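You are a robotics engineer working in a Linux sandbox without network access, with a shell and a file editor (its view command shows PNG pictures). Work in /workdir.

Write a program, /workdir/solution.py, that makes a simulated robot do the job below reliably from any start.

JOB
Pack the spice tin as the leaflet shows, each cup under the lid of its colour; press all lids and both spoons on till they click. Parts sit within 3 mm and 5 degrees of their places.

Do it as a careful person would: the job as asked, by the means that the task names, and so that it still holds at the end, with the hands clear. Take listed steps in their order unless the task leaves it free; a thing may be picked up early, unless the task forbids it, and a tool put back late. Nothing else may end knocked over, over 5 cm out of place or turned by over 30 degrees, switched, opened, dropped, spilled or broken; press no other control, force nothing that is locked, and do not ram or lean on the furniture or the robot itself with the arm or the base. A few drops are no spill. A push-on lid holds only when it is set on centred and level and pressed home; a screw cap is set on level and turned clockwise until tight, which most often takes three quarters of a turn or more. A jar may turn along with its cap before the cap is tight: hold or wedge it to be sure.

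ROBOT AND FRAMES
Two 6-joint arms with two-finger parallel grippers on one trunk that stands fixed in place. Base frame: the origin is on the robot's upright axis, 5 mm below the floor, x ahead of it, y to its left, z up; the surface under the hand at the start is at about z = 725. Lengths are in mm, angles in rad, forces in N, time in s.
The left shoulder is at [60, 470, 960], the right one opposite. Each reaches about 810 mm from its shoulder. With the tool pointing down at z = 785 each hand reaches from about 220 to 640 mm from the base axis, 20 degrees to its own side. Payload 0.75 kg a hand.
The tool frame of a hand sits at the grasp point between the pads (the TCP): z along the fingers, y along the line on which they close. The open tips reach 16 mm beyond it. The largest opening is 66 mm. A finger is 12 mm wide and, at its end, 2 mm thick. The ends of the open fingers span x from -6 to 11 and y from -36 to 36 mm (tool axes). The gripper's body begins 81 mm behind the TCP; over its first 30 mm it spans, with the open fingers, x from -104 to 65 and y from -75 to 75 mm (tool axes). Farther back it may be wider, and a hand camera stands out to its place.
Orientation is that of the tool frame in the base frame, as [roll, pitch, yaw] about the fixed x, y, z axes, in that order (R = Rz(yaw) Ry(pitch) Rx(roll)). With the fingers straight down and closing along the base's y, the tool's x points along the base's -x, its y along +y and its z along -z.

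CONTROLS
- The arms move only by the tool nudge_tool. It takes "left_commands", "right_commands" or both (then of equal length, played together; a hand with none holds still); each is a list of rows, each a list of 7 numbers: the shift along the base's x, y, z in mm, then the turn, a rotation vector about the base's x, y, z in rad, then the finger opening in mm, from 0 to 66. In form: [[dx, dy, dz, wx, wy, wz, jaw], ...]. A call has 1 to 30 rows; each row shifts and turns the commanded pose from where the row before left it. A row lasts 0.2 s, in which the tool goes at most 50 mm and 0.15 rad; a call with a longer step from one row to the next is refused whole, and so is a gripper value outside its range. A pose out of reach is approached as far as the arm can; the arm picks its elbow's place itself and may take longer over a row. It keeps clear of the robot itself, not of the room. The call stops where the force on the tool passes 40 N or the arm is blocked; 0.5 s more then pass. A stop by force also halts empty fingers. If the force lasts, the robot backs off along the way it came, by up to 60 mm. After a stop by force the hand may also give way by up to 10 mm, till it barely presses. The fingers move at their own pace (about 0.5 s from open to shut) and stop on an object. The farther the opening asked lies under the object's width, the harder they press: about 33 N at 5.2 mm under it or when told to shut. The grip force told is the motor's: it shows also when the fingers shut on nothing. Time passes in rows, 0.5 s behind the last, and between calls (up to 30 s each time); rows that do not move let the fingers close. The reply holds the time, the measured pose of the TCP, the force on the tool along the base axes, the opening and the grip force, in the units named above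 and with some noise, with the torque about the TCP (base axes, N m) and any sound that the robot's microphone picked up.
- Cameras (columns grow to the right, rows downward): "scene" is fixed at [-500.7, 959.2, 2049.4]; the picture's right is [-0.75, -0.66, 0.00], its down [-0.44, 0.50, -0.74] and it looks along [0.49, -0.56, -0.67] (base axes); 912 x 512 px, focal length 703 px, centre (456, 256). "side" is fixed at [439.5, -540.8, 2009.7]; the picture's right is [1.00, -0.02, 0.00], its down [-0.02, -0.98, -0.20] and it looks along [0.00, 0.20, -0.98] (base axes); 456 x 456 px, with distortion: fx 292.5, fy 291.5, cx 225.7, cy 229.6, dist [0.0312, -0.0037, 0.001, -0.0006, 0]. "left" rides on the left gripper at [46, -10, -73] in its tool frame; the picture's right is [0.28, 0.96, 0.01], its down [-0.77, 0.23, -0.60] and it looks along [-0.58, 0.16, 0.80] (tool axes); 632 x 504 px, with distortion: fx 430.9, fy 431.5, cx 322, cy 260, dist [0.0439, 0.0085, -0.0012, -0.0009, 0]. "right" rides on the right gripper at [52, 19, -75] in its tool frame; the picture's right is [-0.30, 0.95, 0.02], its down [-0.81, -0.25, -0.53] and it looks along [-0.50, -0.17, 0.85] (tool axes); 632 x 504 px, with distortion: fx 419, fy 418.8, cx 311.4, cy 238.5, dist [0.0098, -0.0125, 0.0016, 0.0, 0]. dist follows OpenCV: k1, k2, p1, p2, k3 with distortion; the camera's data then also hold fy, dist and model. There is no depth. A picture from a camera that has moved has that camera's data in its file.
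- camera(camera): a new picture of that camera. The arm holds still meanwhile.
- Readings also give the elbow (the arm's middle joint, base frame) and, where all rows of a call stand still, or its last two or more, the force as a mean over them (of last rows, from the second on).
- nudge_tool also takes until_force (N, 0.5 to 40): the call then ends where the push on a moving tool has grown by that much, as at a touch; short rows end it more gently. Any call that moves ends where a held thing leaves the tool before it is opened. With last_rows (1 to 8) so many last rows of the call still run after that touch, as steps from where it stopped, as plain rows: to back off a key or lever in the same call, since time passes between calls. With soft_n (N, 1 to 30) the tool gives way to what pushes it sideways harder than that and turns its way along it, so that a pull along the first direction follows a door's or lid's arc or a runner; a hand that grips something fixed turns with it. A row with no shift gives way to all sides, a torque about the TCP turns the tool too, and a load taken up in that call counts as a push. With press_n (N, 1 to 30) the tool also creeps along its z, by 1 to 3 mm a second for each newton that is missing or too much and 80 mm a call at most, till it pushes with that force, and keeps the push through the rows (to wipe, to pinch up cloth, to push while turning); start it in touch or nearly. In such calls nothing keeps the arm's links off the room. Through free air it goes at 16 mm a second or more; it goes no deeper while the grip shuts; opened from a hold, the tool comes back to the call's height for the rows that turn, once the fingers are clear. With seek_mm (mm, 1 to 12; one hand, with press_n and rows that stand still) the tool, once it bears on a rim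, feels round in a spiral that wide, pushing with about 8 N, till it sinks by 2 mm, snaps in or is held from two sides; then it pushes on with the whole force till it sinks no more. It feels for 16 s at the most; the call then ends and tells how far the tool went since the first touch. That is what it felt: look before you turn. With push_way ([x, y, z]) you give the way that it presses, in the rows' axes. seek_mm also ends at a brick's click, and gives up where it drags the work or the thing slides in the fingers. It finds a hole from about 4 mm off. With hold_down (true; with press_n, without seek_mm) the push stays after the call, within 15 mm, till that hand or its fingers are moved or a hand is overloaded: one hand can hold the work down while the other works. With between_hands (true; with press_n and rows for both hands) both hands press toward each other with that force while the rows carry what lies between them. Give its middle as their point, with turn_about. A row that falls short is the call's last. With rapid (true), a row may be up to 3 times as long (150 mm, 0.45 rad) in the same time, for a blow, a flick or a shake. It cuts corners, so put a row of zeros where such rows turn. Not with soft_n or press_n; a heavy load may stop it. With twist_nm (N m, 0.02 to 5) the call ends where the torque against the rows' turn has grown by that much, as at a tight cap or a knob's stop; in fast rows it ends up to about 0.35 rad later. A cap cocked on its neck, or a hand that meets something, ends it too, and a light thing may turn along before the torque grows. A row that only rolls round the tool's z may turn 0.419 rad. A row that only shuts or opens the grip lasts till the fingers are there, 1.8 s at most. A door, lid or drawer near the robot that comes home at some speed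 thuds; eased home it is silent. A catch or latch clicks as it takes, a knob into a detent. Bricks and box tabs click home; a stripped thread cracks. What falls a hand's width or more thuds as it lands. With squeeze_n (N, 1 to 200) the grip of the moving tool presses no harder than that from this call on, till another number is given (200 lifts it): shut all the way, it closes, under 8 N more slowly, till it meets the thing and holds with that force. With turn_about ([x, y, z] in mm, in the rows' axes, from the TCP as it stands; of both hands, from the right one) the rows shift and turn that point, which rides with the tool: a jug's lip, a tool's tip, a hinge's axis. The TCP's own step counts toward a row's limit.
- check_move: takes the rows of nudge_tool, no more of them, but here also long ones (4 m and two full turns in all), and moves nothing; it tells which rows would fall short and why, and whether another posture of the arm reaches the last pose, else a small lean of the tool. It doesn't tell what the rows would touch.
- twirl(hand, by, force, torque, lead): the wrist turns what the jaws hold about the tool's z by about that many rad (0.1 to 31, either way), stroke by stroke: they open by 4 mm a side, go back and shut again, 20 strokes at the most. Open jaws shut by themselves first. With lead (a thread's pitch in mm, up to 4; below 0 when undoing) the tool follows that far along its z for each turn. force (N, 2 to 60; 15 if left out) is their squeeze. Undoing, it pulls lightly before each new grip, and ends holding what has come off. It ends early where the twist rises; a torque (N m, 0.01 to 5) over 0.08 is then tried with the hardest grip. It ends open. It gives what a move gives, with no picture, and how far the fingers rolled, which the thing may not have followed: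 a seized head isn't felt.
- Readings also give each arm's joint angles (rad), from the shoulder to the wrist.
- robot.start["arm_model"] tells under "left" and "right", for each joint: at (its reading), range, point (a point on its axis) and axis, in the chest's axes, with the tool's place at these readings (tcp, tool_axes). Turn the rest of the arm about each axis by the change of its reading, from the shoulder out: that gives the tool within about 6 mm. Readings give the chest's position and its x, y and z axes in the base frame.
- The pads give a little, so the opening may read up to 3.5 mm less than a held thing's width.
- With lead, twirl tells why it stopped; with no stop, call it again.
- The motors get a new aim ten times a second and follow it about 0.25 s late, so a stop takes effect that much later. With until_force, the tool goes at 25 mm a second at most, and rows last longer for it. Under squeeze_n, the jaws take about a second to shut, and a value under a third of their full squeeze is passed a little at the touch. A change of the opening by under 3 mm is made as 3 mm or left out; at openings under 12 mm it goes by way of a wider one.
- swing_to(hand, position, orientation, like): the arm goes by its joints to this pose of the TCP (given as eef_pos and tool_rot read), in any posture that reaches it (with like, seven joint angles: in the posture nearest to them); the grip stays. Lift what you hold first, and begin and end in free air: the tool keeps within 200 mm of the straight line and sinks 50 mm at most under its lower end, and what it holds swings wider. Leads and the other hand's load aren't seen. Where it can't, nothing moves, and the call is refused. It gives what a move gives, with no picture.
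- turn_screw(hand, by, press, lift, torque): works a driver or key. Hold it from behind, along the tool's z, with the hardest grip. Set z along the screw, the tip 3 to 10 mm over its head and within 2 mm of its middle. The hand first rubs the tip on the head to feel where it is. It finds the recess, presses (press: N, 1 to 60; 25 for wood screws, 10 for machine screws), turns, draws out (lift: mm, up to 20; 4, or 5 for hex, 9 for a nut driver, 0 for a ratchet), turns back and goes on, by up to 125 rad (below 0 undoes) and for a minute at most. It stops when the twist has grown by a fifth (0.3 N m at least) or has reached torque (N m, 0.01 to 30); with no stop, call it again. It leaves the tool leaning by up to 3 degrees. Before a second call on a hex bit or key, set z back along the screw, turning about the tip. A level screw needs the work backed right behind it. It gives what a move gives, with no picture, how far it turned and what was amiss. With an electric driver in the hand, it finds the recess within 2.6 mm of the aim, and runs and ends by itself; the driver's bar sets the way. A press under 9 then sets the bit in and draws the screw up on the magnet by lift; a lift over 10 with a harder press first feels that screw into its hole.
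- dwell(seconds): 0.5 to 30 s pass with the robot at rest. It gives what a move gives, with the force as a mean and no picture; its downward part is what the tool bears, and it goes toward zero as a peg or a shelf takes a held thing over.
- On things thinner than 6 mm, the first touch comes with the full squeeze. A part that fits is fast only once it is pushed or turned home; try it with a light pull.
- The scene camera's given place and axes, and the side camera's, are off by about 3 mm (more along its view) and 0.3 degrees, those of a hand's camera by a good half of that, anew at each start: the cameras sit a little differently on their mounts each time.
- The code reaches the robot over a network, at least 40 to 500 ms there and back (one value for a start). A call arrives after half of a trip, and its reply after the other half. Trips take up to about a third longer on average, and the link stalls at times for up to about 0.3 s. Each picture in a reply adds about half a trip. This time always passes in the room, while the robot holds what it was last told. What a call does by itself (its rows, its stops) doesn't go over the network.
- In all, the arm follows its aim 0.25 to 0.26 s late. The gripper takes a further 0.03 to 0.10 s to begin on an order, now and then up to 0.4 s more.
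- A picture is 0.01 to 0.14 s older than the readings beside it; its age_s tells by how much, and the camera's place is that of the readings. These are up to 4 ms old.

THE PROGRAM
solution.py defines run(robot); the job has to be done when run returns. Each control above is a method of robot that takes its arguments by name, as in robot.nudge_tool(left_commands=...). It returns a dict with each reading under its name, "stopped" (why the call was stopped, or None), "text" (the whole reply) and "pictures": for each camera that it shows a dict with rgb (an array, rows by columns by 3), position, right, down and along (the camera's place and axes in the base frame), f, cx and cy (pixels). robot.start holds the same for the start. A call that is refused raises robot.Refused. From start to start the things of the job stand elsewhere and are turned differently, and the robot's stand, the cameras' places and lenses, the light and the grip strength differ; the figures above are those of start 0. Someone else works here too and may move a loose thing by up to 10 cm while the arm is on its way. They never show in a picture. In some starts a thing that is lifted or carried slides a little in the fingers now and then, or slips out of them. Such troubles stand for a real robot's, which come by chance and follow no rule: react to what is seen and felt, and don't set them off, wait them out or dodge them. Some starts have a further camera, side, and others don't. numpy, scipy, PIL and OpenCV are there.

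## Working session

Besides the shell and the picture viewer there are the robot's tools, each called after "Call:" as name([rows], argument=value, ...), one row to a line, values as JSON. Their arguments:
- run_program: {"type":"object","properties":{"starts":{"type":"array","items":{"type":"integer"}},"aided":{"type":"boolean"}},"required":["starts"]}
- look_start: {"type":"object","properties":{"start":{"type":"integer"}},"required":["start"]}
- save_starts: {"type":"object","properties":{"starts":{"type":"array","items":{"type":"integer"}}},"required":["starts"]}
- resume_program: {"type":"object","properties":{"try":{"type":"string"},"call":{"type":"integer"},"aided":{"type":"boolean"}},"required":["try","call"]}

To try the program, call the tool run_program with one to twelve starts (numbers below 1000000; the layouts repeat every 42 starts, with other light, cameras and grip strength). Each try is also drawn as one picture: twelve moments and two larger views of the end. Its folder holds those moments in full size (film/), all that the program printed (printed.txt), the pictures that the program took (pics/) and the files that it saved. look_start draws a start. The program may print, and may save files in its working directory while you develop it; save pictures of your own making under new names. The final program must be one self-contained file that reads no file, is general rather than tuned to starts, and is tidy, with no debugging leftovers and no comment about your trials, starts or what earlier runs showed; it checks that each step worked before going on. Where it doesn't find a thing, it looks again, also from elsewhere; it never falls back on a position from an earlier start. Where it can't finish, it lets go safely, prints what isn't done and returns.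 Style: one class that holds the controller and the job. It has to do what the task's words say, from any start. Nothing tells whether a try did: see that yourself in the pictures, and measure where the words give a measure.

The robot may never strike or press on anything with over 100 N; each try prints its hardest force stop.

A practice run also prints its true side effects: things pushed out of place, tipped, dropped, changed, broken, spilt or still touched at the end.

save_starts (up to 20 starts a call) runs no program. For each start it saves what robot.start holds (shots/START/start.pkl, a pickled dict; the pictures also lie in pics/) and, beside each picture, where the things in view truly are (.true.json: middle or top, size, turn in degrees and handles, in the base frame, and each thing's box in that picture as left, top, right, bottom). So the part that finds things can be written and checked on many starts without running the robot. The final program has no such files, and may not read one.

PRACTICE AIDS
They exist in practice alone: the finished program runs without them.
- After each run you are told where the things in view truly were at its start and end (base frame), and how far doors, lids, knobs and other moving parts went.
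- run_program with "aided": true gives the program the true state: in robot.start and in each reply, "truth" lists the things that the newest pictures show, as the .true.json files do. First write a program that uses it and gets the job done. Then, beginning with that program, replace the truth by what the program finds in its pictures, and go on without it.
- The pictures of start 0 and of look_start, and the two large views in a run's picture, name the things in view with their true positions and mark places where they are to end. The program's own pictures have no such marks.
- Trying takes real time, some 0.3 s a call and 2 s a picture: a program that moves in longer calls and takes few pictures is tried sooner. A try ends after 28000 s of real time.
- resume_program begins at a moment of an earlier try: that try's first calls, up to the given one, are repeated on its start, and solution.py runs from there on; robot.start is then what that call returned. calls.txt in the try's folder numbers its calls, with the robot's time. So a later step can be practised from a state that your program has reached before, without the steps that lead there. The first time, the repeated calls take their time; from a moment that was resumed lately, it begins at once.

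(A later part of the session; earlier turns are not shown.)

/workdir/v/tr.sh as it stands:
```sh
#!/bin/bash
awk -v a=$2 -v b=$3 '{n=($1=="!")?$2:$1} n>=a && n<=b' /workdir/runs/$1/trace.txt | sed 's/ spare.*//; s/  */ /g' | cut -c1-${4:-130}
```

Call:
run_program(starts=[31,32,33,36,37,38,39,45,52,53,57,58], aided=true)

```text
start 31: the program ran to its end; ended at 1042 s after 609 calls; force stops 9, the hardest at 40 N; side effects: none; picture: runs/052_start31/film.png
truly, at the start (base frame, mm): round spice tin middle [422.0, -123.0, 748.0], turned 83.0 degrees; salt cup middle [441.0, -377.0, 741.0], turned 13.0 degrees; turmeric cup middle [380.0, -335.0, 741.0], turned -160.0 degrees; mustard cup middle [521.0, -445.0, 741.0], turned 100.0 degrees; chilli cup middle [446.0, -462.0, 741.0], turned -123.0 degrees; cardamom cup middle [545.0, -352.0, 741.0], turned 143.0 degrees; masala cup middle [350.0, -401.0, 741.0], turned 17.0 degrees; cumin cup middle [447.0, -306.0, 741.0], turned -34.0 degrees; white cup lid middle [573.0, 260.0, 732.0], turned 109.0 degrees; yellow cup lid middle [504.0, 390.0, 732.0], turned -35.0 degrees; black cup lid middle [452.0, 351.0, 732.0], turned 110.0 degrees; red cup lid middle [531.0, 331.0, 732.0], turned 132.0 degrees; green cup lid middle [578.0, 390.0, 732.0], turned 140.0 degrees; orange cup lid middle [596.0, 325.0, 732.0], turned 9.0 degrees; brown cup lid middle [504.0, 261.0, 732.0], turned 164.0 degrees; glass tin lid middle [528.0, 102.0, 740.0], turned 159.0 degrees
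truly, at the end (base frame, mm): round spice tin middle [409.0, -119.0, 748.0], turned 82.0 degrees; salt cup middle [410.0, -118.0, 741.0], turned 43.0 degrees; turmeric cup middle [353.0, -120.0, 741.0], turned 169.0 degrees; mustard cup middle [382.0, -168.0, 741.0], turned 146.0 degrees; chilli cup middle [439.0, -168.0, 741.0], turned 12.0 degrees; cardamom cup middle [467.0, -120.0, 741.0], turned 144.0 degrees; masala cup middle [438.0, -69.0, 741.0], turned 63.0 degrees; cumin cup middle [380.0, -68.0, 741.0], turned 56.0 degrees; white cup lid middle [568.0, 217.0, 732.0], turned 107.0 degrees; yellow cup lid middle [504.0, 390.0, 732.0], turned -35.0 degrees; black cup lid middle [452.0, 351.0, 732.0], turned 110.0 degrees; red cup lid middle [531.0, 330.0, 732.0], turned 132.0 degrees; green cup lid middle [578.0, 390.0, 732.0], turned 140.0 degrees; orange cup lid middle [596.0, 325.0, 732.0], turned 9.0 degrees; brown cup lid middle [504.0, 261.0, 732.0], turned 164.0 degrees; glass tin lid middle [527.0, 96.0, 740.0], turned 158.0 degrees
t 40 N (the 
T 343 l9/54 left arm was stopped: stopped in row 5 (left h
  ! 344 {'stopped': 'stopped in row 5 (left hand): the force on the tool passed its limit at 40 N (the 
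T 344 l9/54 left arm was stopped: stopped in row 5 (left h
  seek 358 363 white lid [-0.7  0.1 -0.1] tilt 0.00
T 376 l9/54 white lid cannot be set down as it is held
  ! 385 {'stopped': 'stopped in row 4 (left hand): the force on the tool passed its limit at 40 N (the 
T 385 l9/54 left arm was stopped: stopped in row 4 (left h
  ! 386 {'stopped': 'stopped in row 7 (left hand): the force on the tool passed its limit at 40 N (the 
T 386 l9/54 left arm was stopped: stopped in row 7 (left h
  ! 387 {'stopped': 'stopped in row 6 (left hand): the force on the tool passed its limit at 40 N (the 
T 387 l9/54 left arm was stopped: stopped in row 6 (left h
  ! 388 {'stopped': 'stopped in row 5 (left hand): the force on the tool passed its limit at 40 N (the 
T 388 l9/54 left arm was stopped: stopped in row 5 (left h
  ! 389 {'stopped': 'stopped in row 4 (left hand): the force on the tool passed its limit at 40 N (the 
T 389 l9/54 left arm was stopped: stopped in row 4 (left h
  seek 403 408 white lid [-0.9 -0.1  0. ] tilt 0.00
T 421 l9/54 white lid cannot be set down as it is held
T 425 l9/54 white lid cannot be set down as it is held
T 429 l9/54 white lid cannot be set down as it is held
  seek 443 448 white lid [-0.1  0.2  0.3] tilt 0.00
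T 461 l9/54 white lid cannot be set down as it is held
T 465 l9/54 white lid cannot be set down as it is held
T 469 l9/54 white lid cannot be set down as it is held
  seek 483 488 white lid [-0.4  0.4  0.5] tilt 0.00
T 501 l9/54 white lid cannot be set down as it is held
T 505 l9/54 white lid cannot be set down as it is held
T 509 l9/54 white lid cannot be set down as it is held
  seek 523 528 white lid [-0.4  0.3  0. ] tilt 0.00
T 541 l9/54 white lid cannot be set down as it is held
T 545 l9/54 white lid cannot be set down as it is held
T 549 l9/54 white lid cannot be set down as it is held
  seek 563 568 white lid [ 0.5 -0.5  0.3] tilt 0.00
T 581 l9/54 white lid cannot be set down as it is held
T 585 l9/54 white lid cannot be set down as it is held
T 589 l9/54 white lid cannot be set down as it is held
  seek 603 608 white lid [-0.5 -0.1  0.5] tilt 0.00
Stopped because the white lid cannot be set down as it is held. Not packed: white lid, yellow lid, black lid, red lid, green lid, orange lid, brown lid, glass lid, first spoon, second spoon.
END 609 1042.1

start 32: the program ran to its end; ended at 1080 s after 668 calls; force stops 0; side effects: none; picture: runs/052_start32/film.png
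truly, at the start (base frame, mm): round spice tin middle [394.0, -87.0, 743.0], turned -19.0 degrees; salt cup middle [365.0, -398.0, 736.0], turned -136.0 degrees; turmeric cup middle [387.0, -331.0, 736.0], turned -151.0 degrees; mustard cup middle [359.0, -252.0, 736.0], turned 139.0 degrees; chilli cup middle [439.0, -400.0, 736.0], turned 47.0 degrees; cardamom cup middle [284.0, -385.0, 736.0], turned -69.0 degrees; masala cup middle [463.0, -301.0, 736.0], turned -32.0 degrees; cumin cup middle [303.0, -302.0, 736.0], turned -101.0 degrees; white cup lid middle [379.0, 371.0, 727.0], turned 28.0 degrees; yellow cup lid middle [425.0, 430.0, 727.0], turned 132.0 degrees; black cup lid middle [414.0, 307.0, 727.0], turned -24.0 degrees; red cup lid middle [496.0, 284.0, 727.0], turned -151.0 degrees; green cup lid middle [544.0, 347.0, 727.0], turned 137.0 degrees; orange cup lid middle [464.0, 361.0, 727.0], turned 15.0 degrees; brown cup lid middle [510.0, 415.0, 727.0], turned -155.0 degrees; glass tin lid middle [460.0, 126.0, 735.0], turned -87.0 degrees
truly, at the end (base frame, mm): round spice tin middle [342.0, -67.0, 743.0], turned -21.0 degrees; salt cup middle [343.0, -68.0, 735.0], turned -90.0 degrees; turmeric cup middle [288.0, -82.0, 735.0], turned -165.0 degrees; mustard cup middle [327.0, -124.0, 735.0], turned -161.0 degrees; chilli cup middle [385.0, -108.0, 735.0], turned 166.0 degrees; cardamom cup middle [400.0, -53.0, 735.0], turned 20.0 degrees; masala cup middle [358.0, -10.0, 735.0], turned 28.0 degrees; cumin cup middle [302.0, -25.0, 735.0], turned 3.0 degrees; white cup lid middle [343.0, -68.0, 759.0], turned -76.0 degrees; yellow cup lid middle [288.0, -82.0, 759.0], turned 12.0 degrees; black cup lid middle [327.0, -124.0,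 759.0], turned 7.0 degrees; red cup lid middle [385.0, -108.0, 759.0], turned -136.0 degrees; green cup lid middle [400.0, -53.0, 759.0], turned 76.0 degrees; orange cup lid middle [358.0, -10.0, 759.0], turned -30.0 degrees; brown cup lid middle [302.0, -25.0, 759.0], turned 143.0 degrees; glass tin lid middle [342.0, -67.0, 782.0], turned -166.0 degrees
66 survey size 1.060 [396.  -83.5 714.5] [511, 647]
540-545 tidy 2.9 1.4
END 668 1079.8

start 33: the program ran to its end; ended at 1335 s after 727 calls; force stops 0; side effects: none; picture: runs/052_start33/film.png
truly, at the start (base frame, mm): round spice tin middle [387.0, 12.0, 756.0], turned -163.0 degrees; salt cup middle [323.0, -296.0, 749.0], turned 16.0 degrees; turmeric cup middle [424.0, -296.0, 749.0], turned 179.0 degrees; mustard cup middle [498.0, -248.0, 749.0], turned -17.0 degrees; chilli cup middle [328.0, -180.0, 749.0], turned -21.0 degrees; cardamom cup middle [404.0, -125.0, 749.0], turned -26.0 degrees; masala cup middle [484.0, -158.0, 749.0], turned -49.0 degrees; cumin cup middle [417.0, -213.0, 749.0], turned 72.0 degrees; white cup lid middle [321.0, 349.0, 741.0], turned 27.0 degrees; yellow cup lid middle [411.0, 374.0, 741.0], turned -127.0 degrees; black cup lid middle [276.0, 425.0, 741.0], turned 138.0 degrees; red cup lid middle [413.0, 437.0, 741.0], turned -74.0 degrees; green cup lid middle [382.0, 496.0, 741.0], turned -65.0 degrees; orange cup lid middle [352.0, 428.0, 741.0], turned 108.0 degrees; brown cup lid middle [315.0, 476.0, 741.0], turned -149.0 degrees; glass tin lid middle [397.0, 233.0, 749.0], turned 139.0 degrees
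truly, at the end (base frame, mm): round spice tin middle [319.0, -12.0, 756.0], turned -160.0 degrees; salt cup middle [320.0, -11.0, 749.0], turned 47.0 degrees; turmeric cup middle [267.0, -28.0, 749.0], turned 164.0 degrees; mustard cup middle [306.0, -62.0, 749.0], turned 30.0 degrees; chilli cup middle [358.0, -48.0, 749.0], turned 66.0 degrees; cardamom cup middle [371.0, 4.0, 749.0], turned -41.0 degrees; masala cup middle [331.0, 41.0, 749.0], turned 12.0 degrees; cumin cup middle [278.0, 26.0, 749.0], turned 177.0 degrees; white cup lid middle [320.0, -11.0, 771.0], turned -4.0 degrees; yellow cup lid middle [267.0, -28.0, 771.0], turned -168.0 degrees; black cup lid middle [306.0, -62.0, 771.0], turned 4.0 degrees; red cup lid middle [358.0, -48.0, 771.0], turned -178.0 degrees; green cup lid middle [371.0, 4.0, 771.0], turned -131.0 degrees; orange cup lid middle [331.0, 41.0, 771.0], turned 63.0 degrees; brown cup lid middle [278.0, 26.0, 771.0], turned 151.0 degrees; glass tin lid middle [319.0, -12.0, 792.0], turned -164.0 degrees
66 survey size 0.978 [392.7   9.  728.1] [583, 568]
T 335 l1/6 white lid caught on an edge
or1.9 568-588 tidy 2.0 1.4
  ! 599 {'stopped': 'stopped in row 8 (left hand): the held thing left the tool; the commanded pose is 
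T 599 l0/6 left arm was stopped: stopped in row 8 (left h
  seek 606 611 glass lid [-0.2  1.7  3.6] tilt 0.00
END 727 1334.8

start 36: the program ran to its end; ended at 1364 s after 874 calls; force stops 0; side effects: none; picture: runs/052_start36/film.png
truly, at the start (base frame, mm): round spice tin middle [436.0, -239.0, 747.0], turned -98.0 degrees; salt cup middle [350.0, -383.0, 740.0], turned 158.0 degrees; turmeric cup middle [318.0, -577.0, 740.0], turned 144.0 degrees; mustard cup middle [272.0, -420.0, 740.0], turned 5.0 degrees; chilli cup middle [336.0, -476.0, 740.0], turned 15.0 degrees; cardamom cup middle [426.0, -534.0, 740.0], turned 51.0 degrees; masala cup middle [424.0, -461.0, 740.0], turned -26.0 degrees; cumin cup middle [265.0, -497.0, 740.0], turned 131.0 degrees; white cup lid middle [482.0, 145.0, 732.0], turned -46.0 degrees; yellow cup lid middle [450.0, 198.0, 732.0], turned 119.0 degrees; black cup lid middle [596.0, 162.0, 732.0], turned -96.0 degrees; red cup lid middle [513.0, 265.0, 732.0], turned -14.0 degrees; green cup lid middle [548.0, 111.0, 732.0], turned 80.0 degrees; orange cup lid middle [574.0, 238.0, 732.0], turned -31.0 degrees; brown cup lid middle [529.0, 186.0, 732.0], turned -3.0 degrees; glass tin lid middle [484.0, -9.0, 740.0], turned -143.0 degrees
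truly, at the end (base frame, mm): round spice tin middle [435.0, -238.0, 747.0], turned -98.0 degrees; salt cup middle [435.0, -238.0, 740.0], turned 172.0 degrees; turmeric cup middle [389.0, -208.0, 740.0], turned 129.0 degrees; mustard cup middle [387.0, -263.0, 740.0], turned 35.0 degrees; chilli cup middle [431.0, -295.0, 740.0], turned 121.0 degrees; cardamom cup middle [482.0, -268.0, 740.0], turned 36.0 degrees; masala cup middle [485.0, -212.0, 740.0], turned 4.0 degrees; cumin cup middle [438.0, -182.0, 740.0], turned -139.0 degrees; white cup lid middle [435.0, -238.0, 763.0], turned -122.0 degrees; yellow cup lid middle [389.0, -208.0, 763.0], turned 119.0 degrees; black cup lid middle [387.0, -263.0, 763.0], turned -162.0 degrees; red cup lid middle [431.0, -295.0, 763.0], turned -45.0 degrees; green cup lid middle [482.0, -268.0, 763.0], turned 18.0 degrees; orange cup lid middle [485.0, -212.0, 763.0], turned -95.0 degrees; brown cup lid middle [438.0, -182.0, 763.0], turned -63.0 degrees; glass tin lid middle [435.0, -238.0, 784.0], turned 148.0 degrees
66 survey size 1.005 [ 440.1 -236.   720. ] [446, 802]
T 451 r1/0 black lid did not click
ye2.2 wh1.7 723-762 tidy 1.9 1.4
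END 874 1364.0

start 37: the program ran to its end; ended at 1246 s after 757 calls; force stops 0; side effects: none; picture: runs/052_start37/film.png
truly, at the start (base frame, mm): round spice tin middle [431.0, 35.0, 752.0], turned -170.0 degrees; salt cup middle [472.0, -316.0, 745.0], turned 95.0 degrees; turmeric cup middle [475.0, -222.0, 745.0], turned 59.0 degrees; mustard cup middle [462.0, -122.0, 745.0], turned -37.0 degrees; chilli cup middle [533.0, -134.0, 745.0], turned 62.0 degrees; cardamom cup middle [370.0, -161.0, 745.0], turned 161.0 degrees; masala cup middle [391.0, -276.0, 745.0], turned -68.0 degrees; cumin cup middle [558.0, -264.0, 745.0], turned -111.0 degrees; white cup lid middle [453.0, 468.0, 737.0], turned 159.0 degrees; yellow cup lid middle [495.0, 387.0, 737.0], turned 84.0 degrees; black cup lid middle [414.0, 535.0, 737.0], turned -161.0 degrees; red cup lid middle [413.0, 401.0, 737.0], turned -142.0 degrees; green cup lid middle [536.0, 443.0, 737.0], turned -3.0 degrees; orange cup lid middle [392.0, 472.0, 737.0], turned -38.0 degrees; brown cup lid middle [487.0, 520.0, 737.0], turned -39.0 degrees; glass tin lid middle [457.0, 252.0, 745.0], turned 50.0 degrees
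truly, at the end (base frame, mm): round spice tin middle [397.0, 5.0, 752.0], turned -170.0 degrees; salt cup middle [397.0, 3.0, 745.0], turned -174.0 degrees; turmeric cup middle [369.0, -43.0, 745.0], turned 90.0 degrees; mustard cup middle [424.0, -44.0, 745.0], turned 39.0 degrees; chilli cup middle [452.0, 3.0, 745.0], turned 46.0 degrees; cardamom cup middle [426.0, 51.0, 745.0], turned -125.0 degrees; masala cup middle [369.0, 52.0, 745.0], turned -39.0 degrees; cumin cup middle [342.0, 6.0, 745.0], turned -142.0 degrees; white cup lid middle [397.0, 3.0, 767.0], turned 99.0 degrees; yellow cup lid middle [369.0, -43.0, 767.0], turned 40.0 degrees; black cup lid middle [424.0, -44.0, 767.0], turned -175.0 degrees; red cup lid middle [452.0, 3.0, 767.0], turned 126.0 degrees; green cup lid middle [426.0, 51.0, 767.0], turned -49.0 degrees; orange cup lid middle [369.0, 52.0, 767.0], turned -102.0 degrees; brown cup lid middle [342.0, 6.0, 767.0], turned -101.0 degrees; glass tin lid middle [397.0, 5.0, 788.0], turned 59.0 degrees
66 survey size 0.987 [432.5  36.9 723.1] [628, 570]
T 401 l2/36 black lid caught on an edge
568-572 tidy 2.6 1.4
T 713 l2/0 second spoon did not click
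  seek 716 720 second spoon [ 29.4 -15.3  -0.1] tilt 0.00
T 720 l9/18 second spoon was moved
END 757 1246.4

start 38: the program ran to its end; ended at 1169 s after 769 calls; force stops 0; side effects: none; picture: runs/052_start38/film.png
truly, at the start (base frame, mm): round spice tin middle [466.0, 6.0, 754.0], turned -90.0 degrees; salt cup middle [390.0, -320.0, 747.0], turned 112.0 degrees; turmeric cup middle [466.0, -317.0, 747.0], turned 15.0 degrees; mustard cup middle [551.0, -319.0, 747.0], turned 57.0 degrees; chilli cup middle [552.0, -217.0, 747.0], turned 25.0 degrees; cardamom cup middle [486.0, -178.0, 747.0], turned 11.0 degrees; masala cup middle [412.0, -212.0, 747.0], turned 160.0 degrees; cumin cup middle [491.0, -260.0, 747.0], turned 63.0 degrees; white cup lid middle [557.0, 462.0, 739.0], turned 88.0 degrees; yellow cup lid middle [512.0, 420.0, 739.0], turned 163.0 degrees; black cup lid middle [458.0, 360.0, 739.0], turned 127.0 degrees; red cup lid middle [587.0, 336.0, 739.0], turned -52.0 degrees; green cup lid middle [449.0, 429.0, 739.0], turned 64.0 degrees; orange cup lid middle [499.0, 481.0, 739.0], turned -170.0 degrees; brown cup lid middle [585.0, 398.0, 739.0], turned 91.0 degrees; glass tin lid middle [517.0, 234.0, 747.0], turned -72.0 degrees
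truly, at the end (base frame, mm): round spice tin middle [404.0, -28.0, 754.0], turned -91.0 degrees; salt cup middle [403.0, -26.0, 747.0], turned 141.0 degrees; turmeric cup middle [366.0, -65.0, 747.0], turned 52.0 degrees; mustard cup middle [416.0, -78.0, 747.0], turned 147.0 degrees; chilli cup middle [455.0, -41.0, 747.0], turned -6.0 degrees; cardamom cup middle [440.0, 10.0, 747.0], turned 41.0 degrees; masala cup middle [391.0, 23.0, 747.0], turned -140.0 degrees; cumin cup middle [353.0, -14.0, 747.0], turned 18.0 degrees; white cup lid middle [403.0, -26.0, 768.0], turned 22.0 degrees; yellow cup lid middle [366.0, -65.0, 768.0], turned 107.0 degrees; black cup lid middle [416.0, -78.0, 768.0], turned 140.0 degrees; red cup lid middle [455.0, -41.0, 768.0], turned -86.0 degrees; green cup lid middle [440.0, 10.0, 768.0], turned 55.0 degrees; orange cup lid middle [391.0, 23.0, 768.0], turned 131.0 degrees; brown cup lid middle [353.0, -14.0, 768.0], turned 31.0 degrees; glass tin lid middle [404.0, -28.0, 788.0], turned -136.0 degrees
66 survey size 0.940 [464.8   8.4 725.1] [626, 614]
T 220 r1/36 fingers missed the green cup
  seek 223 227 green cup [ 67.1 -53.    0.1] tilt 0.00
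T 227 r1/36 green cup was moved
T 419 l3/48 black lid caught on an edge
T 498 l2/24 tin is not where it was
T 513 l2/24 green lid caught on an edge
T 556 l1/6 orange lid caught on an edge
bl2.9 gr1.9 623-658 tidy 1.7 1.5
END 769 1169.4

start 39: the program ran to its end; ended at 1208 s after 762 calls; force stops 0; side effects: none; picture: runs/052_start39/film.png
truly, at the start (base frame, mm): round spice tin middle [395.0, -25.0, 742.0], turned 93.0 degrees; salt cup middle [531.0, -306.0, 735.0], turned -12.0 degrees; turmeric cup middle [516.0, -227.0, 735.0], turned 98.0 degrees; mustard cup middle [466.0, -344.0, 735.0], turned 101.0 degrees; chilli cup middle [366.0, -219.0, 735.0], turned 83.0 degrees; cardamom cup middle [444.0, -191.0, 735.0], turned -112.0 degrees; masala cup middle [428.0, -266.0, 735.0], turned -73.0 degrees; cumin cup middle [369.0, -303.0, 735.0], turned -74.0 degrees; white cup lid middle [447.0, 489.0, 726.0], turned -100.0 degrees; yellow cup lid middle [363.0, 345.0, 726.0], turned -134.0 degrees; black cup lid middle [458.0, 357.0, 726.0], turned -111.0 degrees; red cup lid middle [471.0, 421.0, 726.0], turned -80.0 degrees; green cup lid middle [332.0, 422.0, 726.0], turned -157.0 degrees; orange cup lid middle [378.0, 479.0, 726.0], turned -77.0 degrees; brown cup lid middle [405.0, 419.0, 726.0], turned 157.0 degrees; glass tin lid middle [428.0, 190.0, 735.0], turned 90.0 degrees
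truly, at the end (base frame, mm): round spice tin middle [371.0, -20.0, 742.0], turned 92.0 degrees; salt cup middle [370.0, -19.0, 735.0], turned 33.0 degrees; turmeric cup middle [412.0, 23.0, 735.0], turned 128.0 degrees; mustard cup middle [356.0, 37.0, 735.0], turned -172.0 degrees; chilli cup middle [316.0, -4.0, 735.0], turned 37.0 degrees; cardamom cup middle [330.0, -60.0, 735.0], turned -83.0 degrees; masala cup middle [387.0, -75.0, 735.0], turned 17.0 degrees; cumin cup middle [428.0, -35.0, 735.0], turned -162.0 degrees; white cup lid middle [370.0, -19.0, 759.0], turned -161.0 degrees; yellow cup lid middle [412.0, 23.0, 759.0], turned -164.0 degrees; black cup lid middle [356.0, 37.0, 759.0], turned -156.0 degrees; red cup lid middle [316.0, -4.0, 759.0], turned -139.0 degrees; green cup lid middle [330.0, -60.0, 759.0], turned -127.0 degrees; orange cup lid middle [387.0, -75.0, 759.0], turned 148.0 degrees; brown cup lid middle [428.0, -35.0, 759.0], turned 168.0 degrees; glass tin lid middle [371.0, -20.0, 781.0], turned 44.0 degrees
66 survey size 1.054 [400.9 -24.  714.4] [561, 600]
  seek 146 150 black cup [58.3 41.1  0.7] tilt 0.00
T 150 r1/30 black cup was moved
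T 386 l1/0 fingers did not get down to the black lid
T 511 l3/42 orange lid caught on an edge
T 550 l2/36 brown lid caught on an edge
or2.2 wh1.6 580-615 tidy 2.0 1.2
END 762 1208.1

start 45: the program ran to its end; ended at 1306 s after 722 calls; force stops 0; side effects: none; picture: runs/052_start45/film.png
truly, at the start (base frame, mm): round spice tin middle [448.0, -84.0, 742.0], turned -97.0 degrees; salt cup middle [500.0, -393.0, 736.0], turned -80.0 degrees; turmeric cup middle [504.0, -311.0, 736.0], turned 41.0 degrees; mustard cup middle [423.0, -298.0, 736.0], turned 124.0 degrees; chilli cup middle [354.0, -295.0, 736.0], turned -139.0 degrees; cardamom cup middle [413.0, -361.0, 736.0], turned 95.0 degrees; masala cup middle [360.0, -419.0, 736.0], turned -165.0 degrees; cumin cup middle [414.0, -466.0, 736.0], turned -151.0 degrees; white cup lid middle [412.0, 385.0, 727.0], turned -138.0 degrees; yellow cup lid middle [345.0, 388.0, 727.0], turned -80.0 degrees; black cup lid middle [461.0, 326.0, 727.0], turned 33.0 degrees; red cup lid middle [386.0, 330.0, 727.0], turned 15.0 degrees; green cup lid middle [306.0, 333.0, 727.0], turned 143.0 degrees; orange cup lid middle [426.0, 277.0, 727.0], turned -131.0 degrees; brown cup lid middle [340.0, 267.0, 727.0], turned -84.0 degrees; glass tin lid middle [418.0, 120.0, 735.0], turned 124.0 degrees
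truly, at the end (base frame, mm): round spice tin middle [330.0, -75.0, 742.0], turned -99.0 degrees; salt cup middle [330.0, -74.0, 735.0], turned -36.0 degrees; turmeric cup middle [278.0, -89.0, 735.0], turned 40.0 degrees; mustard cup middle [318.0, -127.0, 735.0], turned 168.0 degrees; chilli cup middle [369.0, -113.0, 735.0], turned -35.0 degrees; cardamom cup middle [382.0, -61.0, 735.0], turned 94.0 degrees; masala cup middle [343.0, -22.0, 735.0], turned -106.0 degrees; cumin cup middle [292.0, -37.0, 735.0], turned 165.0 degrees; white cup lid middle [330.0, -74.0, 757.0], turned 116.0 degrees; yellow cup lid middle [278.0, -89.0, 757.0], turned -65.0 degrees; black cup lid middle [318.0, -127.0, 757.0], turned 46.0 degrees; red cup lid middle [369.0, -113.0, 757.0], turned 45.0 degrees; green cup lid middle [382.0, -61.0, 757.0], turned 40.0 degrees; orange cup lid middle [343.0, -22.0, 757.0], turned -162.0 degrees; brown cup lid middle [292.0, -37.0, 757.0], turned -112.0 degrees; glass tin lid middle [330.0, -75.0, 777.0], turned 16.0 degrees
66 survey size 0.969 [447.5 -83.8 713.2] [547, 675]
T 429 l4/48 red lid caught on an edge
T 549 l1/12 brown lid caught on an edge
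bl2.1 br2.1 575-615 tidy 1.1 1.3
END 722 1306.0

start 52: the program ran to its end; ended at 1405 s after 833 calls; force stops 0; side effects: none; picture: runs/052_start52/film.png
truly, at the start (base frame, mm): round spice tin middle [505.0, 59.0, 741.0], turned -108.0 degrees; salt cup middle [512.0, -107.0, 734.0], turned 173.0 degrees; turmeric cup middle [447.0, -213.0, 734.0], turned 117.0 degrees; mustard cup middle [597.0, -203.0, 734.0], turned -14.0 degrees; chilli cup middle [539.0, -247.0, 734.0], turned -166.0 degrees; cardamom cup middle [538.0, -164.0, 734.0], turned 69.0 degrees; masala cup middle [604.0, -136.0, 734.0], turned 46.0 degrees; cumin cup middle [450.0, -146.0, 734.0], turned 60.0 degrees; white cup lid middle [493.0, 446.0, 726.0], turned 19.0 degrees; yellow cup lid middle [444.0, 511.0, 726.0], turned 140.0 degrees; black cup lid middle [593.0, 505.0, 726.0], turned 115.0 degrees; red cup lid middle [523.0, 496.0, 726.0], turned 155.0 degrees; green cup lid middle [564.0, 423.0, 726.0], turned 36.0 degrees; orange cup lid middle [488.0, 557.0, 726.0], turned -168.0 degrees; brown cup lid middle [552.0, 547.0, 726.0], turned -124.0 degrees; glass tin lid middle [536.0, 291.0, 734.0], turned -144.0 degrees
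truly, at the end (base frame, mm): round spice tin middle [447.0, 105.0, 741.0], turned -109.0 degrees; salt cup middle [447.0, 105.0, 734.0], turned -143.0 degrees; turmeric cup middle [395.0, 107.0, 734.0], turned -123.0 degrees; mustard cup middle [419.0, 62.0, 734.0], turned 15.0 degrees; chilli cup middle [471.0, 59.0, 734.0], turned -105.0 degrees; cardamom cup middle [500.0, 102.0, 734.0], turned -170.0 degrees; masala cup middle [474.0, 150.0, 734.0], turned 47.0 degrees; cumin cup middle [422.0, 152.0, 734.0], turned 106.0 degrees; white cup lid middle [447.0, 105.0, 755.0], turned -27.0 degrees; yellow cup lid middle [395.0, 107.0, 755.0], turned 94.0 degrees; black cup lid middle [419.0, 62.0, 755.0], turned 69.0 degrees; red cup lid middle [471.0, 59.0, 755.0], turned 109.0 degrees; green cup lid middle [500.0, 102.0, 755.0], turned -6.0 degrees; orange cup lid middle [474.0, 150.0, 755.0], turned 132.0 degrees; brown cup lid middle [422.0, 152.0, 755.0], turned 176.0 degrees; glass tin lid middle [447.0, 105.0, 775.0], turned 177.0 degrees
66 survey size 0.940 [503.2  59.9 713.8] [690, 603]
T 189 r2/42 fingers did not get down to the black cup
  seek 233 237 red cup [-74.4  32.2  -0.8] tilt 0.00
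T 237 r5/18 red cup was moved
683-687 tidy 1.5 1.3
T 781 l4/12 fingers did not get down to the first spoon
T 806 l4/12 first spoon caught on an edge
END 833 1404.6

start 53: the program ran to its end; ended at 1643 s after 924 calls; force stops 1, the hardest at 40 N; side effects: none; picture: runs/052_start53/film.png
truly, at the start (base frame, mm): round spice tin middle [294.0, -58.0, 755.0], turned 109.0 degrees; salt cup middle [500.0, -338.0, 747.0], turned 110.0 degrees; turmeric cup middle [341.0, -355.0, 747.0], turned -119.0 degrees; mustard cup middle [392.0, -217.0, 747.0], turned -127.0 degrees; chilli cup middle [339.0, -277.0, 747.0], turned -56.0 degrees; cardamom cup middle [426.0, -285.0, 747.0], turned 114.0 degrees; masala cup middle [477.0, -240.0, 747.0], turned 60.0 degrees; cumin cup middle [437.0, -370.0, 747.0], turned -138.0 degrees; white cup lid middle [292.0, 386.0, 739.0], turned 35.0 degrees; yellow cup lid middle [364.0, 394.0, 739.0], turned 96.0 degrees; black cup lid middle [332.0, 335.0, 739.0], turned -75.0 degrees; red cup lid middle [211.0, 378.0, 739.0], turned -145.0 degrees; green cup lid middle [242.0, 442.0, 739.0], turned -129.0 degrees; orange cup lid middle [315.0, 455.0, 739.0], turned 119.0 degrees; brown cup lid middle [272.0, 313.0, 739.0], turned 148.0 degrees; glass tin lid middle [340.0, 163.0, 747.0], turned -146.0 degrees
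truly, at the end (base frame, mm): round spice tin middle [294.0, -60.0, 755.0], turned 109.0 degrees; salt cup middle [294.0, -60.0, 747.0], turned 154.0 degrees; turmeric cup middle [238.0, -49.0, 747.0], turned -139.0 degrees; mustard cup middle [265.0, -111.0, 747.0], turned -97.0 degrees; chilli cup middle [320.0, -111.0, 747.0], turned 34.0 degrees; cardamom cup middle [353.0, -61.0, 747.0], turned 84.0 degrees; masala cup middle [326.0, -12.0, 747.0], turned 103.0 degrees; cumin cup middle [272.0, -5.0, 747.0], turned -36.0 degrees; white cup lid middle [294.0, -60.0, 771.0], turned -83.0 degrees; yellow cup lid middle [280.0, -113.0, 776.0], turned -15.0 degrees; black cup lid middle [336.0, 331.0, 739.0], turned -74.0 degrees; red cup lid middle [211.0, 378.0, 739.0], turned -145.0 degrees; green cup lid middle [242.0, 442.0, 739.0], turned -129.0 degrees; orange cup lid middle [315.0, 455.0, 739.0], turned 119.0 degrees; brown cup lid middle [272.0, 313.0, 739.0], turned 148.0 degrees; glass tin lid middle [340.0, 163.0, 747.0], turned -146.0 degrees
689 {'right hand out of reach, approached as far as the arm can': "row 1 (row 1: the arm would meet
  ! 690 {'right hand out of reach, approached as far as the arm can': "row 1 (row 1: the arm would meet
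  ! 691 {'right hand out of reach, approached as far as the arm can': "row 1 (row 1: the arm would meet
  ! 692 {'right hand out of reach, approached as far as the arm can': "row 1 (row 1: the arm would meet
T 694 r1/0 yellow lid did not click
T 708 r1/0 yellow lid could not be lined up
T 722 r1/0 yellow lid could not be lined up
  seek 735 739 yellow lid [-0.1 -0.7 -1. ] tilt 0.00
  ! 768 {'right hand out of reach, approached as far as the arm can': "row 1 (row 1: the arm would meet
  ! 769 {'right hand out of reach, approached as far as the arm can': "row 1 (row 1: the arm would meet
  ! 770 {'right hand out of reach, approached as far as the arm can': "row 1 (row 1: the arm would meet
  ! 772 {'right hand out of reach, approached as far as the arm can': "row 1 (row 1: the arm would meet
  ! 775 {'right hand out of reach, approached as far as the arm can': "row 1 (row 1: the arm would meet
  ! 776 {'right hand out of reach, approached as far as the arm can': "row 1 (row 1: the arm would meet
T 777 r1/0 yellow lid did not click
T 803 r1/0 yellow lid could not be lined up
T 817 r1/0 yellow lid could not be lined up
  seek 830 834 yellow lid [-0.1 -0.6 -1.7] tilt 0.00
  ! 868 {'right hand out of reach, approached as far as the arm can': "row 1 (row 1: the arm would meet
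  ! 869 {'right hand out of reach, approached as far as the arm can': "row 1 (row 1: the arm would meet
  ! 870 {'right hand out of reach, approached as far as the arm can': "row 1 (row 1: the arm would meet
  ! 872 {'right hand out of reach, approached as far as the arm can': "row 1 (row 1: the arm would meet
  ! 873 {'right hand out of reach, approached as far as the arm can': "row 1 (row 1: the arm would meet
  ! 876 {'right hand out of reach, approached as far as the arm can': "row 1 (row 1: the arm would meet
  ! 877 {'right hand out of reach, approached as far as the arm can': "row 1 (row 1: the arm would meet
T 878 r1/0 yellow lid did not click
T 892 r1/0 yellow lid could not be lined up
T 906 r1/0 yellow lid could not be lined up
T 922 r1/0 right arm fell short
  seek 919 923 yellow lid [ 0.1 -0.5 -1. ] tilt 0.00
Stopped because the right arm fell short. Not packed: yellow lid, black lid, red lid, green lid, orange lid, brown lid, glass lid, first spoon, second spoon.
END 924 1642.5

start 57: the program ran to its end; ended at 1407 s after 768 calls; force stops 0; side effects: none; picture: runs/052_start57/film.png
truly, at the start (base frame, mm): round spice tin middle [435.0, -67.0, 749.0], turned -85.0 degrees; salt cup middle [339.0, -286.0, 741.0], turned -164.0 degrees; turmeric cup middle [481.0, -259.0, 741.0], turned -42.0 degrees; mustard cup middle [419.0, -334.0, 741.0], turned -164.0 degrees; chilli cup middle [411.0, -236.0, 741.0], turned 134.0 degrees; cardamom cup middle [498.0, -333.0, 741.0], turned 41.0 degrees; masala cup middle [434.0, -414.0, 741.0], turned 71.0 degrees; cumin cup middle [348.0, -382.0, 741.0], turned 118.0 degrees; white cup lid middle [421.0, 373.0, 733.0], turned -90.0 degrees; yellow cup lid middle [301.0, 442.0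, 733.0], turned 80.0 degrees; black cup lid middle [260.0, 364.0, 733.0], turned -14.0 degrees; red cup lid middle [389.0, 313.0, 733.0], turned 138.0 degrees; green cup lid middle [313.0, 314.0, 733.0], turned -13.0 degrees; orange cup lid middle [342.0, 373.0, 733.0], turned -110.0 degrees; brown cup lid middle [370.0, 432.0, 733.0], turned 155.0 degrees; glass tin lid middle [376.0, 147.0, 741.0], turned -102.0 degrees
truly, at the end (base frame, mm): round spice tin middle [362.0, -59.0, 749.0], turned -86.0 degrees; salt cup middle [363.0, -58.0, 742.0], turned -135.0 degrees; turmeric cup middle [377.0, -115.0, 742.0], turned 34.0 degrees; mustard cup middle [419.0, -73.0, 742.0], turned 166.0 degrees; chilli cup middle [405.0, -19.0, 742.0], turned 147.0 degrees; cardamom cup middle [350.0, -3.0, 742.0], turned 130.0 degrees; masala cup middle [308.0, -43.0, 742.0], turned 55.0 degrees; cumin cup middle [322.0, -99.0, 742.0], turned 148.0 degrees; white cup lid middle [363.0, -58.0, 765.0], turned 179.0 degrees; yellow cup lid middle [377.0, -115.0, 765.0], turned -53.0 degrees; black cup lid middle [419.0, -73.0, 765.0], turned 37.0 degrees; red cup lid middle [405.0, -19.0, 765.0], turned 63.0 degrees; green cup lid middle [350.0, -3.0, 765.0], turned -44.0 degrees; orange cup lid middle [308.0, -43.0, 765.0], turned -110.0 degrees; brown cup lid middle [322.0, -99.0, 765.0], turned 36.0 degrees; glass tin lid middle [362.0, -59.0, 787.0], turned -76.0 degrees
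66 survey size 1.045 [440.4 -67.3 718.8] [553, 658]
T 424 l3/48 black lid did not click
T 435 l3/48 black lid caught on an edge
T 556 l1/12 orange lid caught on an edge
ye1.7 615-640 tidy 1.9 1.5
END 768 1406.8

start 58: the program ran to its end; ended at 1520 s after 802 calls; force stops 0; side effects: none; picture: runs/052_start58/film.png
truly, at the start (base frame, mm): round spice tin middle [492.0, -122.0, 753.0], turned 173.0 degrees; salt cup middle [414.0, -355.0, 746.0], turned 79.0 degrees; turmeric cup middle [457.0, -414.0, 746.0], turned 4.0 degrees; mustard cup middle [345.0, -297.0, 746.0], turned 47.0 degrees; chilli cup middle [506.0, -329.0, 746.0], turned -167.0 degrees; cardamom cup middle [342.0, -387.0, 746.0], turned 133.0 degrees; masala cup middle [398.0, -445.0, 746.0], turned -105.0 degrees; cumin cup middle [443.0, -282.0, 746.0], turned 121.0 degrees; white cup lid middle [621.0, 283.0, 738.0], turned -158.0 degrees; yellow cup lid middle [576.0, 230.0, 738.0], turned -169.0 degrees; black cup lid middle [528.0, 352.0, 738.0], turned 28.0 degrees; red cup lid middle [484.0, 304.0, 738.0], turned 30.0 degrees; green cup lid middle [552.0, 296.0, 738.0], turned -50.0 degrees; orange cup lid middle [469.0, 239.0, 738.0], turned 82.0 degrees; brown cup lid middle [589.0, 345.0, 738.0], turned 100.0 degrees; glass tin lid middle [542.0, 83.0, 746.0], turned 173.0 degrees
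truly, at the end (base frame, mm): round spice tin middle [386.0, -92.0, 753.0], turned 171.0 degrees; salt cup middle [386.0, -93.0, 746.0], turned 107.0 degrees; turmeric cup middle [334.0, -105.0, 746.0], turned 3.0 degrees; mustard cup middle [371.0, -143.0, 746.0], turned 92.0 degrees; chilli cup middle [423.0, -132.0, 746.0], turned 133.0 degrees; cardamom cup middle [439.0, -80.0, 746.0], turned 132.0 degrees; masala cup middle [402.0, -39.0, 746.0], turned -32.0 degrees; cumin cup middle [349.0, -53.0, 746.0], turned -134.0 degrees; white cup lid middle [386.0, -93.0, 768.0], turned 158.0 degrees; yellow cup lid middle [334.0, -105.0, 768.0], turned 146.0 degrees; black cup lid middle [371.0, -143.0, 768.0], turned -61.0 degrees; red cup lid middle [423.0, -132.0, 768.0], turned -60.0 degrees; green cup lid middle [439.0, -80.0, 768.0], turned -126.0 degrees; orange cup lid middle [402.0, -39.0, 768.0], turned 50.0 degrees; brown cup lid middle [349.0, -53.0, 768.0], turned 54.0 degrees; glass tin lid middle [386.0, -92.0, 789.0], turned -168.0 degrees
66 survey size 0.976 [ 485.3 -127.2  722.9] [546, 732]
T 552 l2/30 orange lid caught on an edge
T 630 l2/24 fingers did not get down to the orange lid
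or1.8 bl1.6 607-664 tidy 1.5 1.3
T 767 l5/48 second spoon lies off its place
T 767 l5/48 second spoon did not click
END 802 1520.2
```

```bash
cd /workdir && grep -m3 "would meet" runs/052_start53/trace.txt | cut -c1-700; head -30 runs/052_start53/printed.txt | cut -c1-120; grep -l "would meet" runs/*/trace.txt; grep -h -o "would meet[^)\"]*" runs/*/trace.txt | sort | uniq -c
```

```text
  ! 342 {'left hand out of reach, approached as far as the arm can': "row 1 (row 1: the arm would meet the robot's body; short by 4.0 mm and 0.0 rad)"}
  ! 343 {'left hand out of reach, approached as far as the arm can': "row 1 (row 1: the arm would meet the robot's body; short by 5.0 mm and 0.0 rad)"}
  ! 344 {'left hand out of reach, approached as far as the arm can': "row 1 (row 1: the arm would meet the robot's body; short by 4.0 mm and 0.0 rad)"}
66 survey size 1.041 [297.7 -57.  724.9] [476, 578]
  ! 342 {'left hand out of reach, approached as far as the arm can': "row 1 (row 1: the arm would meet 
  ! 343 {'left hand out of reach, approached as far as the arm can': "row 1 (row 1: the arm would meet 
  ! 344 {'left hand out of reach, approached as far as the arm can': "row 1 (row 1: the arm would meet 
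  ! 345 {'left hand out of reach, approached as far as the arm can': "row 1 (row 1: the arm would meet 
  ! 346 {'left hand out of reach, approached as far as the arm can': "row 1 (row 1: the arm would meet 
  ! 347 {'left hand out of reach, approached as far as the arm can': "row 1 (row 1: the arm would meet 
  ! 348 {'left hand out of reach, approached as far as the arm can': "row 1 (row 1: the arm would meet 
  ! 349 {'left hand out of reach, approached as far as the arm can': "row 1 (row 1: the arm would meet 
  ! 350 {'left hand out of reach, approached as far as the arm can': "row 1 (row 1: the arm would meet 
  ! 351 {'left hand out of reach, approached as far as the arm can': "row 1 (row 1: the arm would meet 
  ! 352 {'left hand out of reach, approached as far as the arm can': "row 1 (row 1: the arm would meet 
  ! 353 {'left hand out of reach, approached as far as the arm can': "row 1 (row 1: the arm would meet 
T 354 l1/6 yellow lid did not click
T 355 l1/6 left arm fell short
T 356 l1/6 left arm fell short
T 358 l1/6 left arm fell short
T 363 l1/6 left arm fell short
T 368 l1/6 left arm fell short
T 373 l1/6 left arm fell short
T 387 l1/6 left arm fell short
T 410 l1/6 yellow lid caught on an edge
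  ! 441 {'left hand out of reach, approached as far as the arm can': "row 1 (row 1: the arm would meet 
  ! 442 {'left hand out of reach, approached as far as the arm can': "row 1 (row 1: the arm would meet 
  ! 443 {'left hand out of reach, approached as far as the arm can': "row 1 (row 1: the arm would meet 
  ! 444 {'left hand out of reach, approached as far as the arm can': "row 1 (row 1: the arm would meet 
  ! 445 {'left hand out of reach, approached as far as the arm can': "row 1 (row 1: the arm would meet 
  ! 446 {'left hand out of reach, approached as far as the arm can': "row 1 (row 1: the arm would meet 
  ! 447 {'left hand out of reach, approached as far as the arm can': "row 1 (row 1: the arm would meet 
  ! 448 {'left hand out of reach, approached as far as the arm can': "row 1 (row 1: the arm would meet 
runs/052_start53/trace.txt
     23 would meet the robot's body; short by 3.0 mm and 0.0 rad
     16 would meet the robot's body; short by 4.0 mm and 0.0 rad
     12 would meet the robot's body; short by 5.0 mm and 0.0 rad
      1 would meet the robot's body; short by 6.0 mm and 0.0 rad
      1 would meet the robot's body; short by 6.0 mm and 0.017 rad
```

```bash
cd /workdir && head -12 runs/052_start31/printed.txt | cut -c1-120; bash v/tr.sh 052_start31 318 346 170
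```

```text
66 survey size 1.048 [ 420.9 -124.1  719.1] [499, 694]
T 157 r0/18 fingers missed the black cup
  seek 160 164 black cup [-36.3  41.    0.1] tilt 0.00
T 164 r0/18 black cup was moved
  ! 341 {'stopped': 'stopped in row 3 (left hand): the force on the tool passed its limit at 40 N (the 
T 341 l9/54 left arm was stopped: stopped in row 3 (left h
  ! 342 {'stopped': 'stopped in row 7 (left hand): the force on the tool passed its limit at 40 N (the 
T 342 l9/54 left arm was stopped: stopped in row 7 (left h
  ! 343 {'stopped': 'stopped in row 5 (left hand): the force on the tool passed its limit at 40 N (the 
T 343 l9/54 left arm was stopped: stopped in row 5 (left h
  ! 344 {'stopped': 'stopped in row 5 (left hand): the force on the tool passed its limit at 40 N (the 
T 344 l9/54 left arm was stopped: stopped in row 5 (left h
 319 GUIDE [-0.3 0.3 11.9] to [11.9] calls 4
321 555.7 r goal [375.8 -66.7 817.3] miss [-0.8 -2.7 -4.1] [-9.6 1.5 -5.9] F [-1. -2.1 -9. ] w 63.1
322 559.7 r goal [ 322.7 -177.7 894.1] miss [1. 1.8 1.5] [ 6.1 -0. 3.2] F [12.3 10.8 -1.4] w 66.0
 323 SEE [ 408.9 -120.2 718.8] head 180.2 ti ti wh ye bl re gr or br [0.5 0.6 2. 1. 1.5 0.8 1.1]
 323 DONE brown cup r1/12 2.4
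 323 TRANSFER white lid
324 563.0 r goal [ 330.3 -339.5 1085. ] miss [1.3 1.9 0.5] [-2.7 -4.1 -0.8] F [12.9 7. 5.7] w 66.0
325 567.2 l goal [527.9 246.7 806.2] miss [-1.4 0.2 1. ] [ 0.3 3.5 -0.4] F [ 3.3 -3.8 5.8] w 66.0
328 570.1 l goal [568.7 257.3 770.9] miss [0.2 1.1 0.6] [ 0.9 -3.3 2. ] F [-12.7 7.3 6.5] w 25.9
329 571.5 l goal [568.6 257.2 765.8] miss [-0.8 -0.1 -0.2] [ 1.3 4. -1.8] F [-14.1 9.2 5.6] w 25.9
332 575.2 l goal [568.7 257.2 750.9] miss [-0.2 -0.3 0.3] [ 0.1 0.4 -0.1] F [-15.5 8.7 6.6] w 25.9
 332 GUIDE [-0.2 -0.3 0.3] to [0] calls 4
334 578.7 l goal [568.6 256.8 828.6] miss [-0.8 -0.2 -2.8] [-3. 6.9 -0.1] F [-1.6 1.3 -9.5] w 12.0
 335 HOLD white lid w 12.0 [-1.3 0.1 1.7] [ -9.8 -70.2 3.3]
336 582.6 l goal [446.7 -56.3 828.6] miss [-2.1 -0.1 -1. ] [6.3 2.4 0.8] F [-16. 22.5 2. ] w 12.0
 337 HOLD white lid w 12.0 [-0.1 0.1 0.1] [-1.8 -3.4 0.6]
 337 SEE [ 409.8 -120.9 719.1] head 180.2 ti wh bl re [0.6 0.6 1.9 0.8 1.4 0.8 1.2]
338 585.1 l goal [ 405.7 -113.3 821.8] miss [-0.2 0.4 -0.7] [ 4.5 2.6 -6.1] F [-19.3 32.5 1.8] w 12.0
339 586.6 l goal [ 407.8 -116.9 800.5] miss [ 0.3 0.8 -0.5] [2.6 1.1 8.6] F [-17.6 30.8 3.1] w 12.0
 339 GUIDE [ 0.3 0.9 16.1] to [16.6] calls 1
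340 587.8 l goal [ 407.8 -116.9 797.5] miss [-0.2 -1.2 0.6] [-3. -2. 0.8] F [-18.1 31.9 3.5] w 12.0
 ! 341 {'stopped': 'stopped in row 3 (left hand): the force on the tool passed its limit at 40 N (the readings are from after the stop); the commanded pose is now the mea
341 589.0 l goal [ 407.8 -116.9 795. ] miss [ 0.6 -1.8 2.4] [-7.3 -5. 0.5] F [ 10.5 -16.2 1.5] w 12.0
 341 TROUBLE put the left arm was stopped: stopped in row 3 (left hand): the force on the tool passed its limit at 40 N (the readings are from after the stop); the comman
 ! 342 {'stopped': 'stopped in row 7 (left hand): the force on the tool passed its limit at 40 N (the readings are from after the stop); the commanded pose is now the mea
342 590.9 l goal [ 405.3 -113.5 830.1] miss [ 1.2 -2.3 -9. ] [-1.5 -0.8 -0.3] F [-19.8 31.6 1.6] w 12.0
 342 TROUBLE put the left arm was stopped: stopped in row 7 (left hand): the force on the tool passed its limit at 40 N (the readings are from after the stop); the comman
 ! 343 {'stopped': 'stopped in row 5 (left hand): the force on the tool passed its limit at 40 N (the readings are from after the stop); the commanded pose is now the mea
343 592.7 l goal [ 405.5 -114. 830.1] miss [ -0.5 0.8 -11.8] [14.4 7.5 -0.6] F [ 13.3 -21.1 0.4] w 12.0
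 343 TROUBLE put the left arm was stopped: stopped in row 5 (left hand): the force on the tool passed its limit at 40 N (the readings are from after the stop); the comman
 ! 344 {'stopped': 'stopped in row 5 (left hand): the force on the tool passed its limit at 40 N (the readings are from after the stop); the commanded pose is now the mea
344 594.4 l goal [ 404. -111.5 830.1] miss [ 0.1 0.2 -3.2] [1.9 0.4 0. ] F [ 10.8 -18.3 1.8] w 12.0
 344 TROUBLE put the left arm was stopped: stopped in row 5 (left hand): the force on the tool passed its limit at 40 N (the readings are from after the stop); the comman
345 595.6 l goal [ 404.1 -111.3 830.2] miss [-0.7 1.1 -2.2] [ 7.8 4.5 -0.6] F [ 3.7 -5. -6. ] w 12.0
346 599.2 l goal [559.1 268.1 829.7] miss [ 0.2 -0.3 -3. ] [-6.4 5.1 -1.2] F [-6.2 4.5 3.6] w 12.0
```

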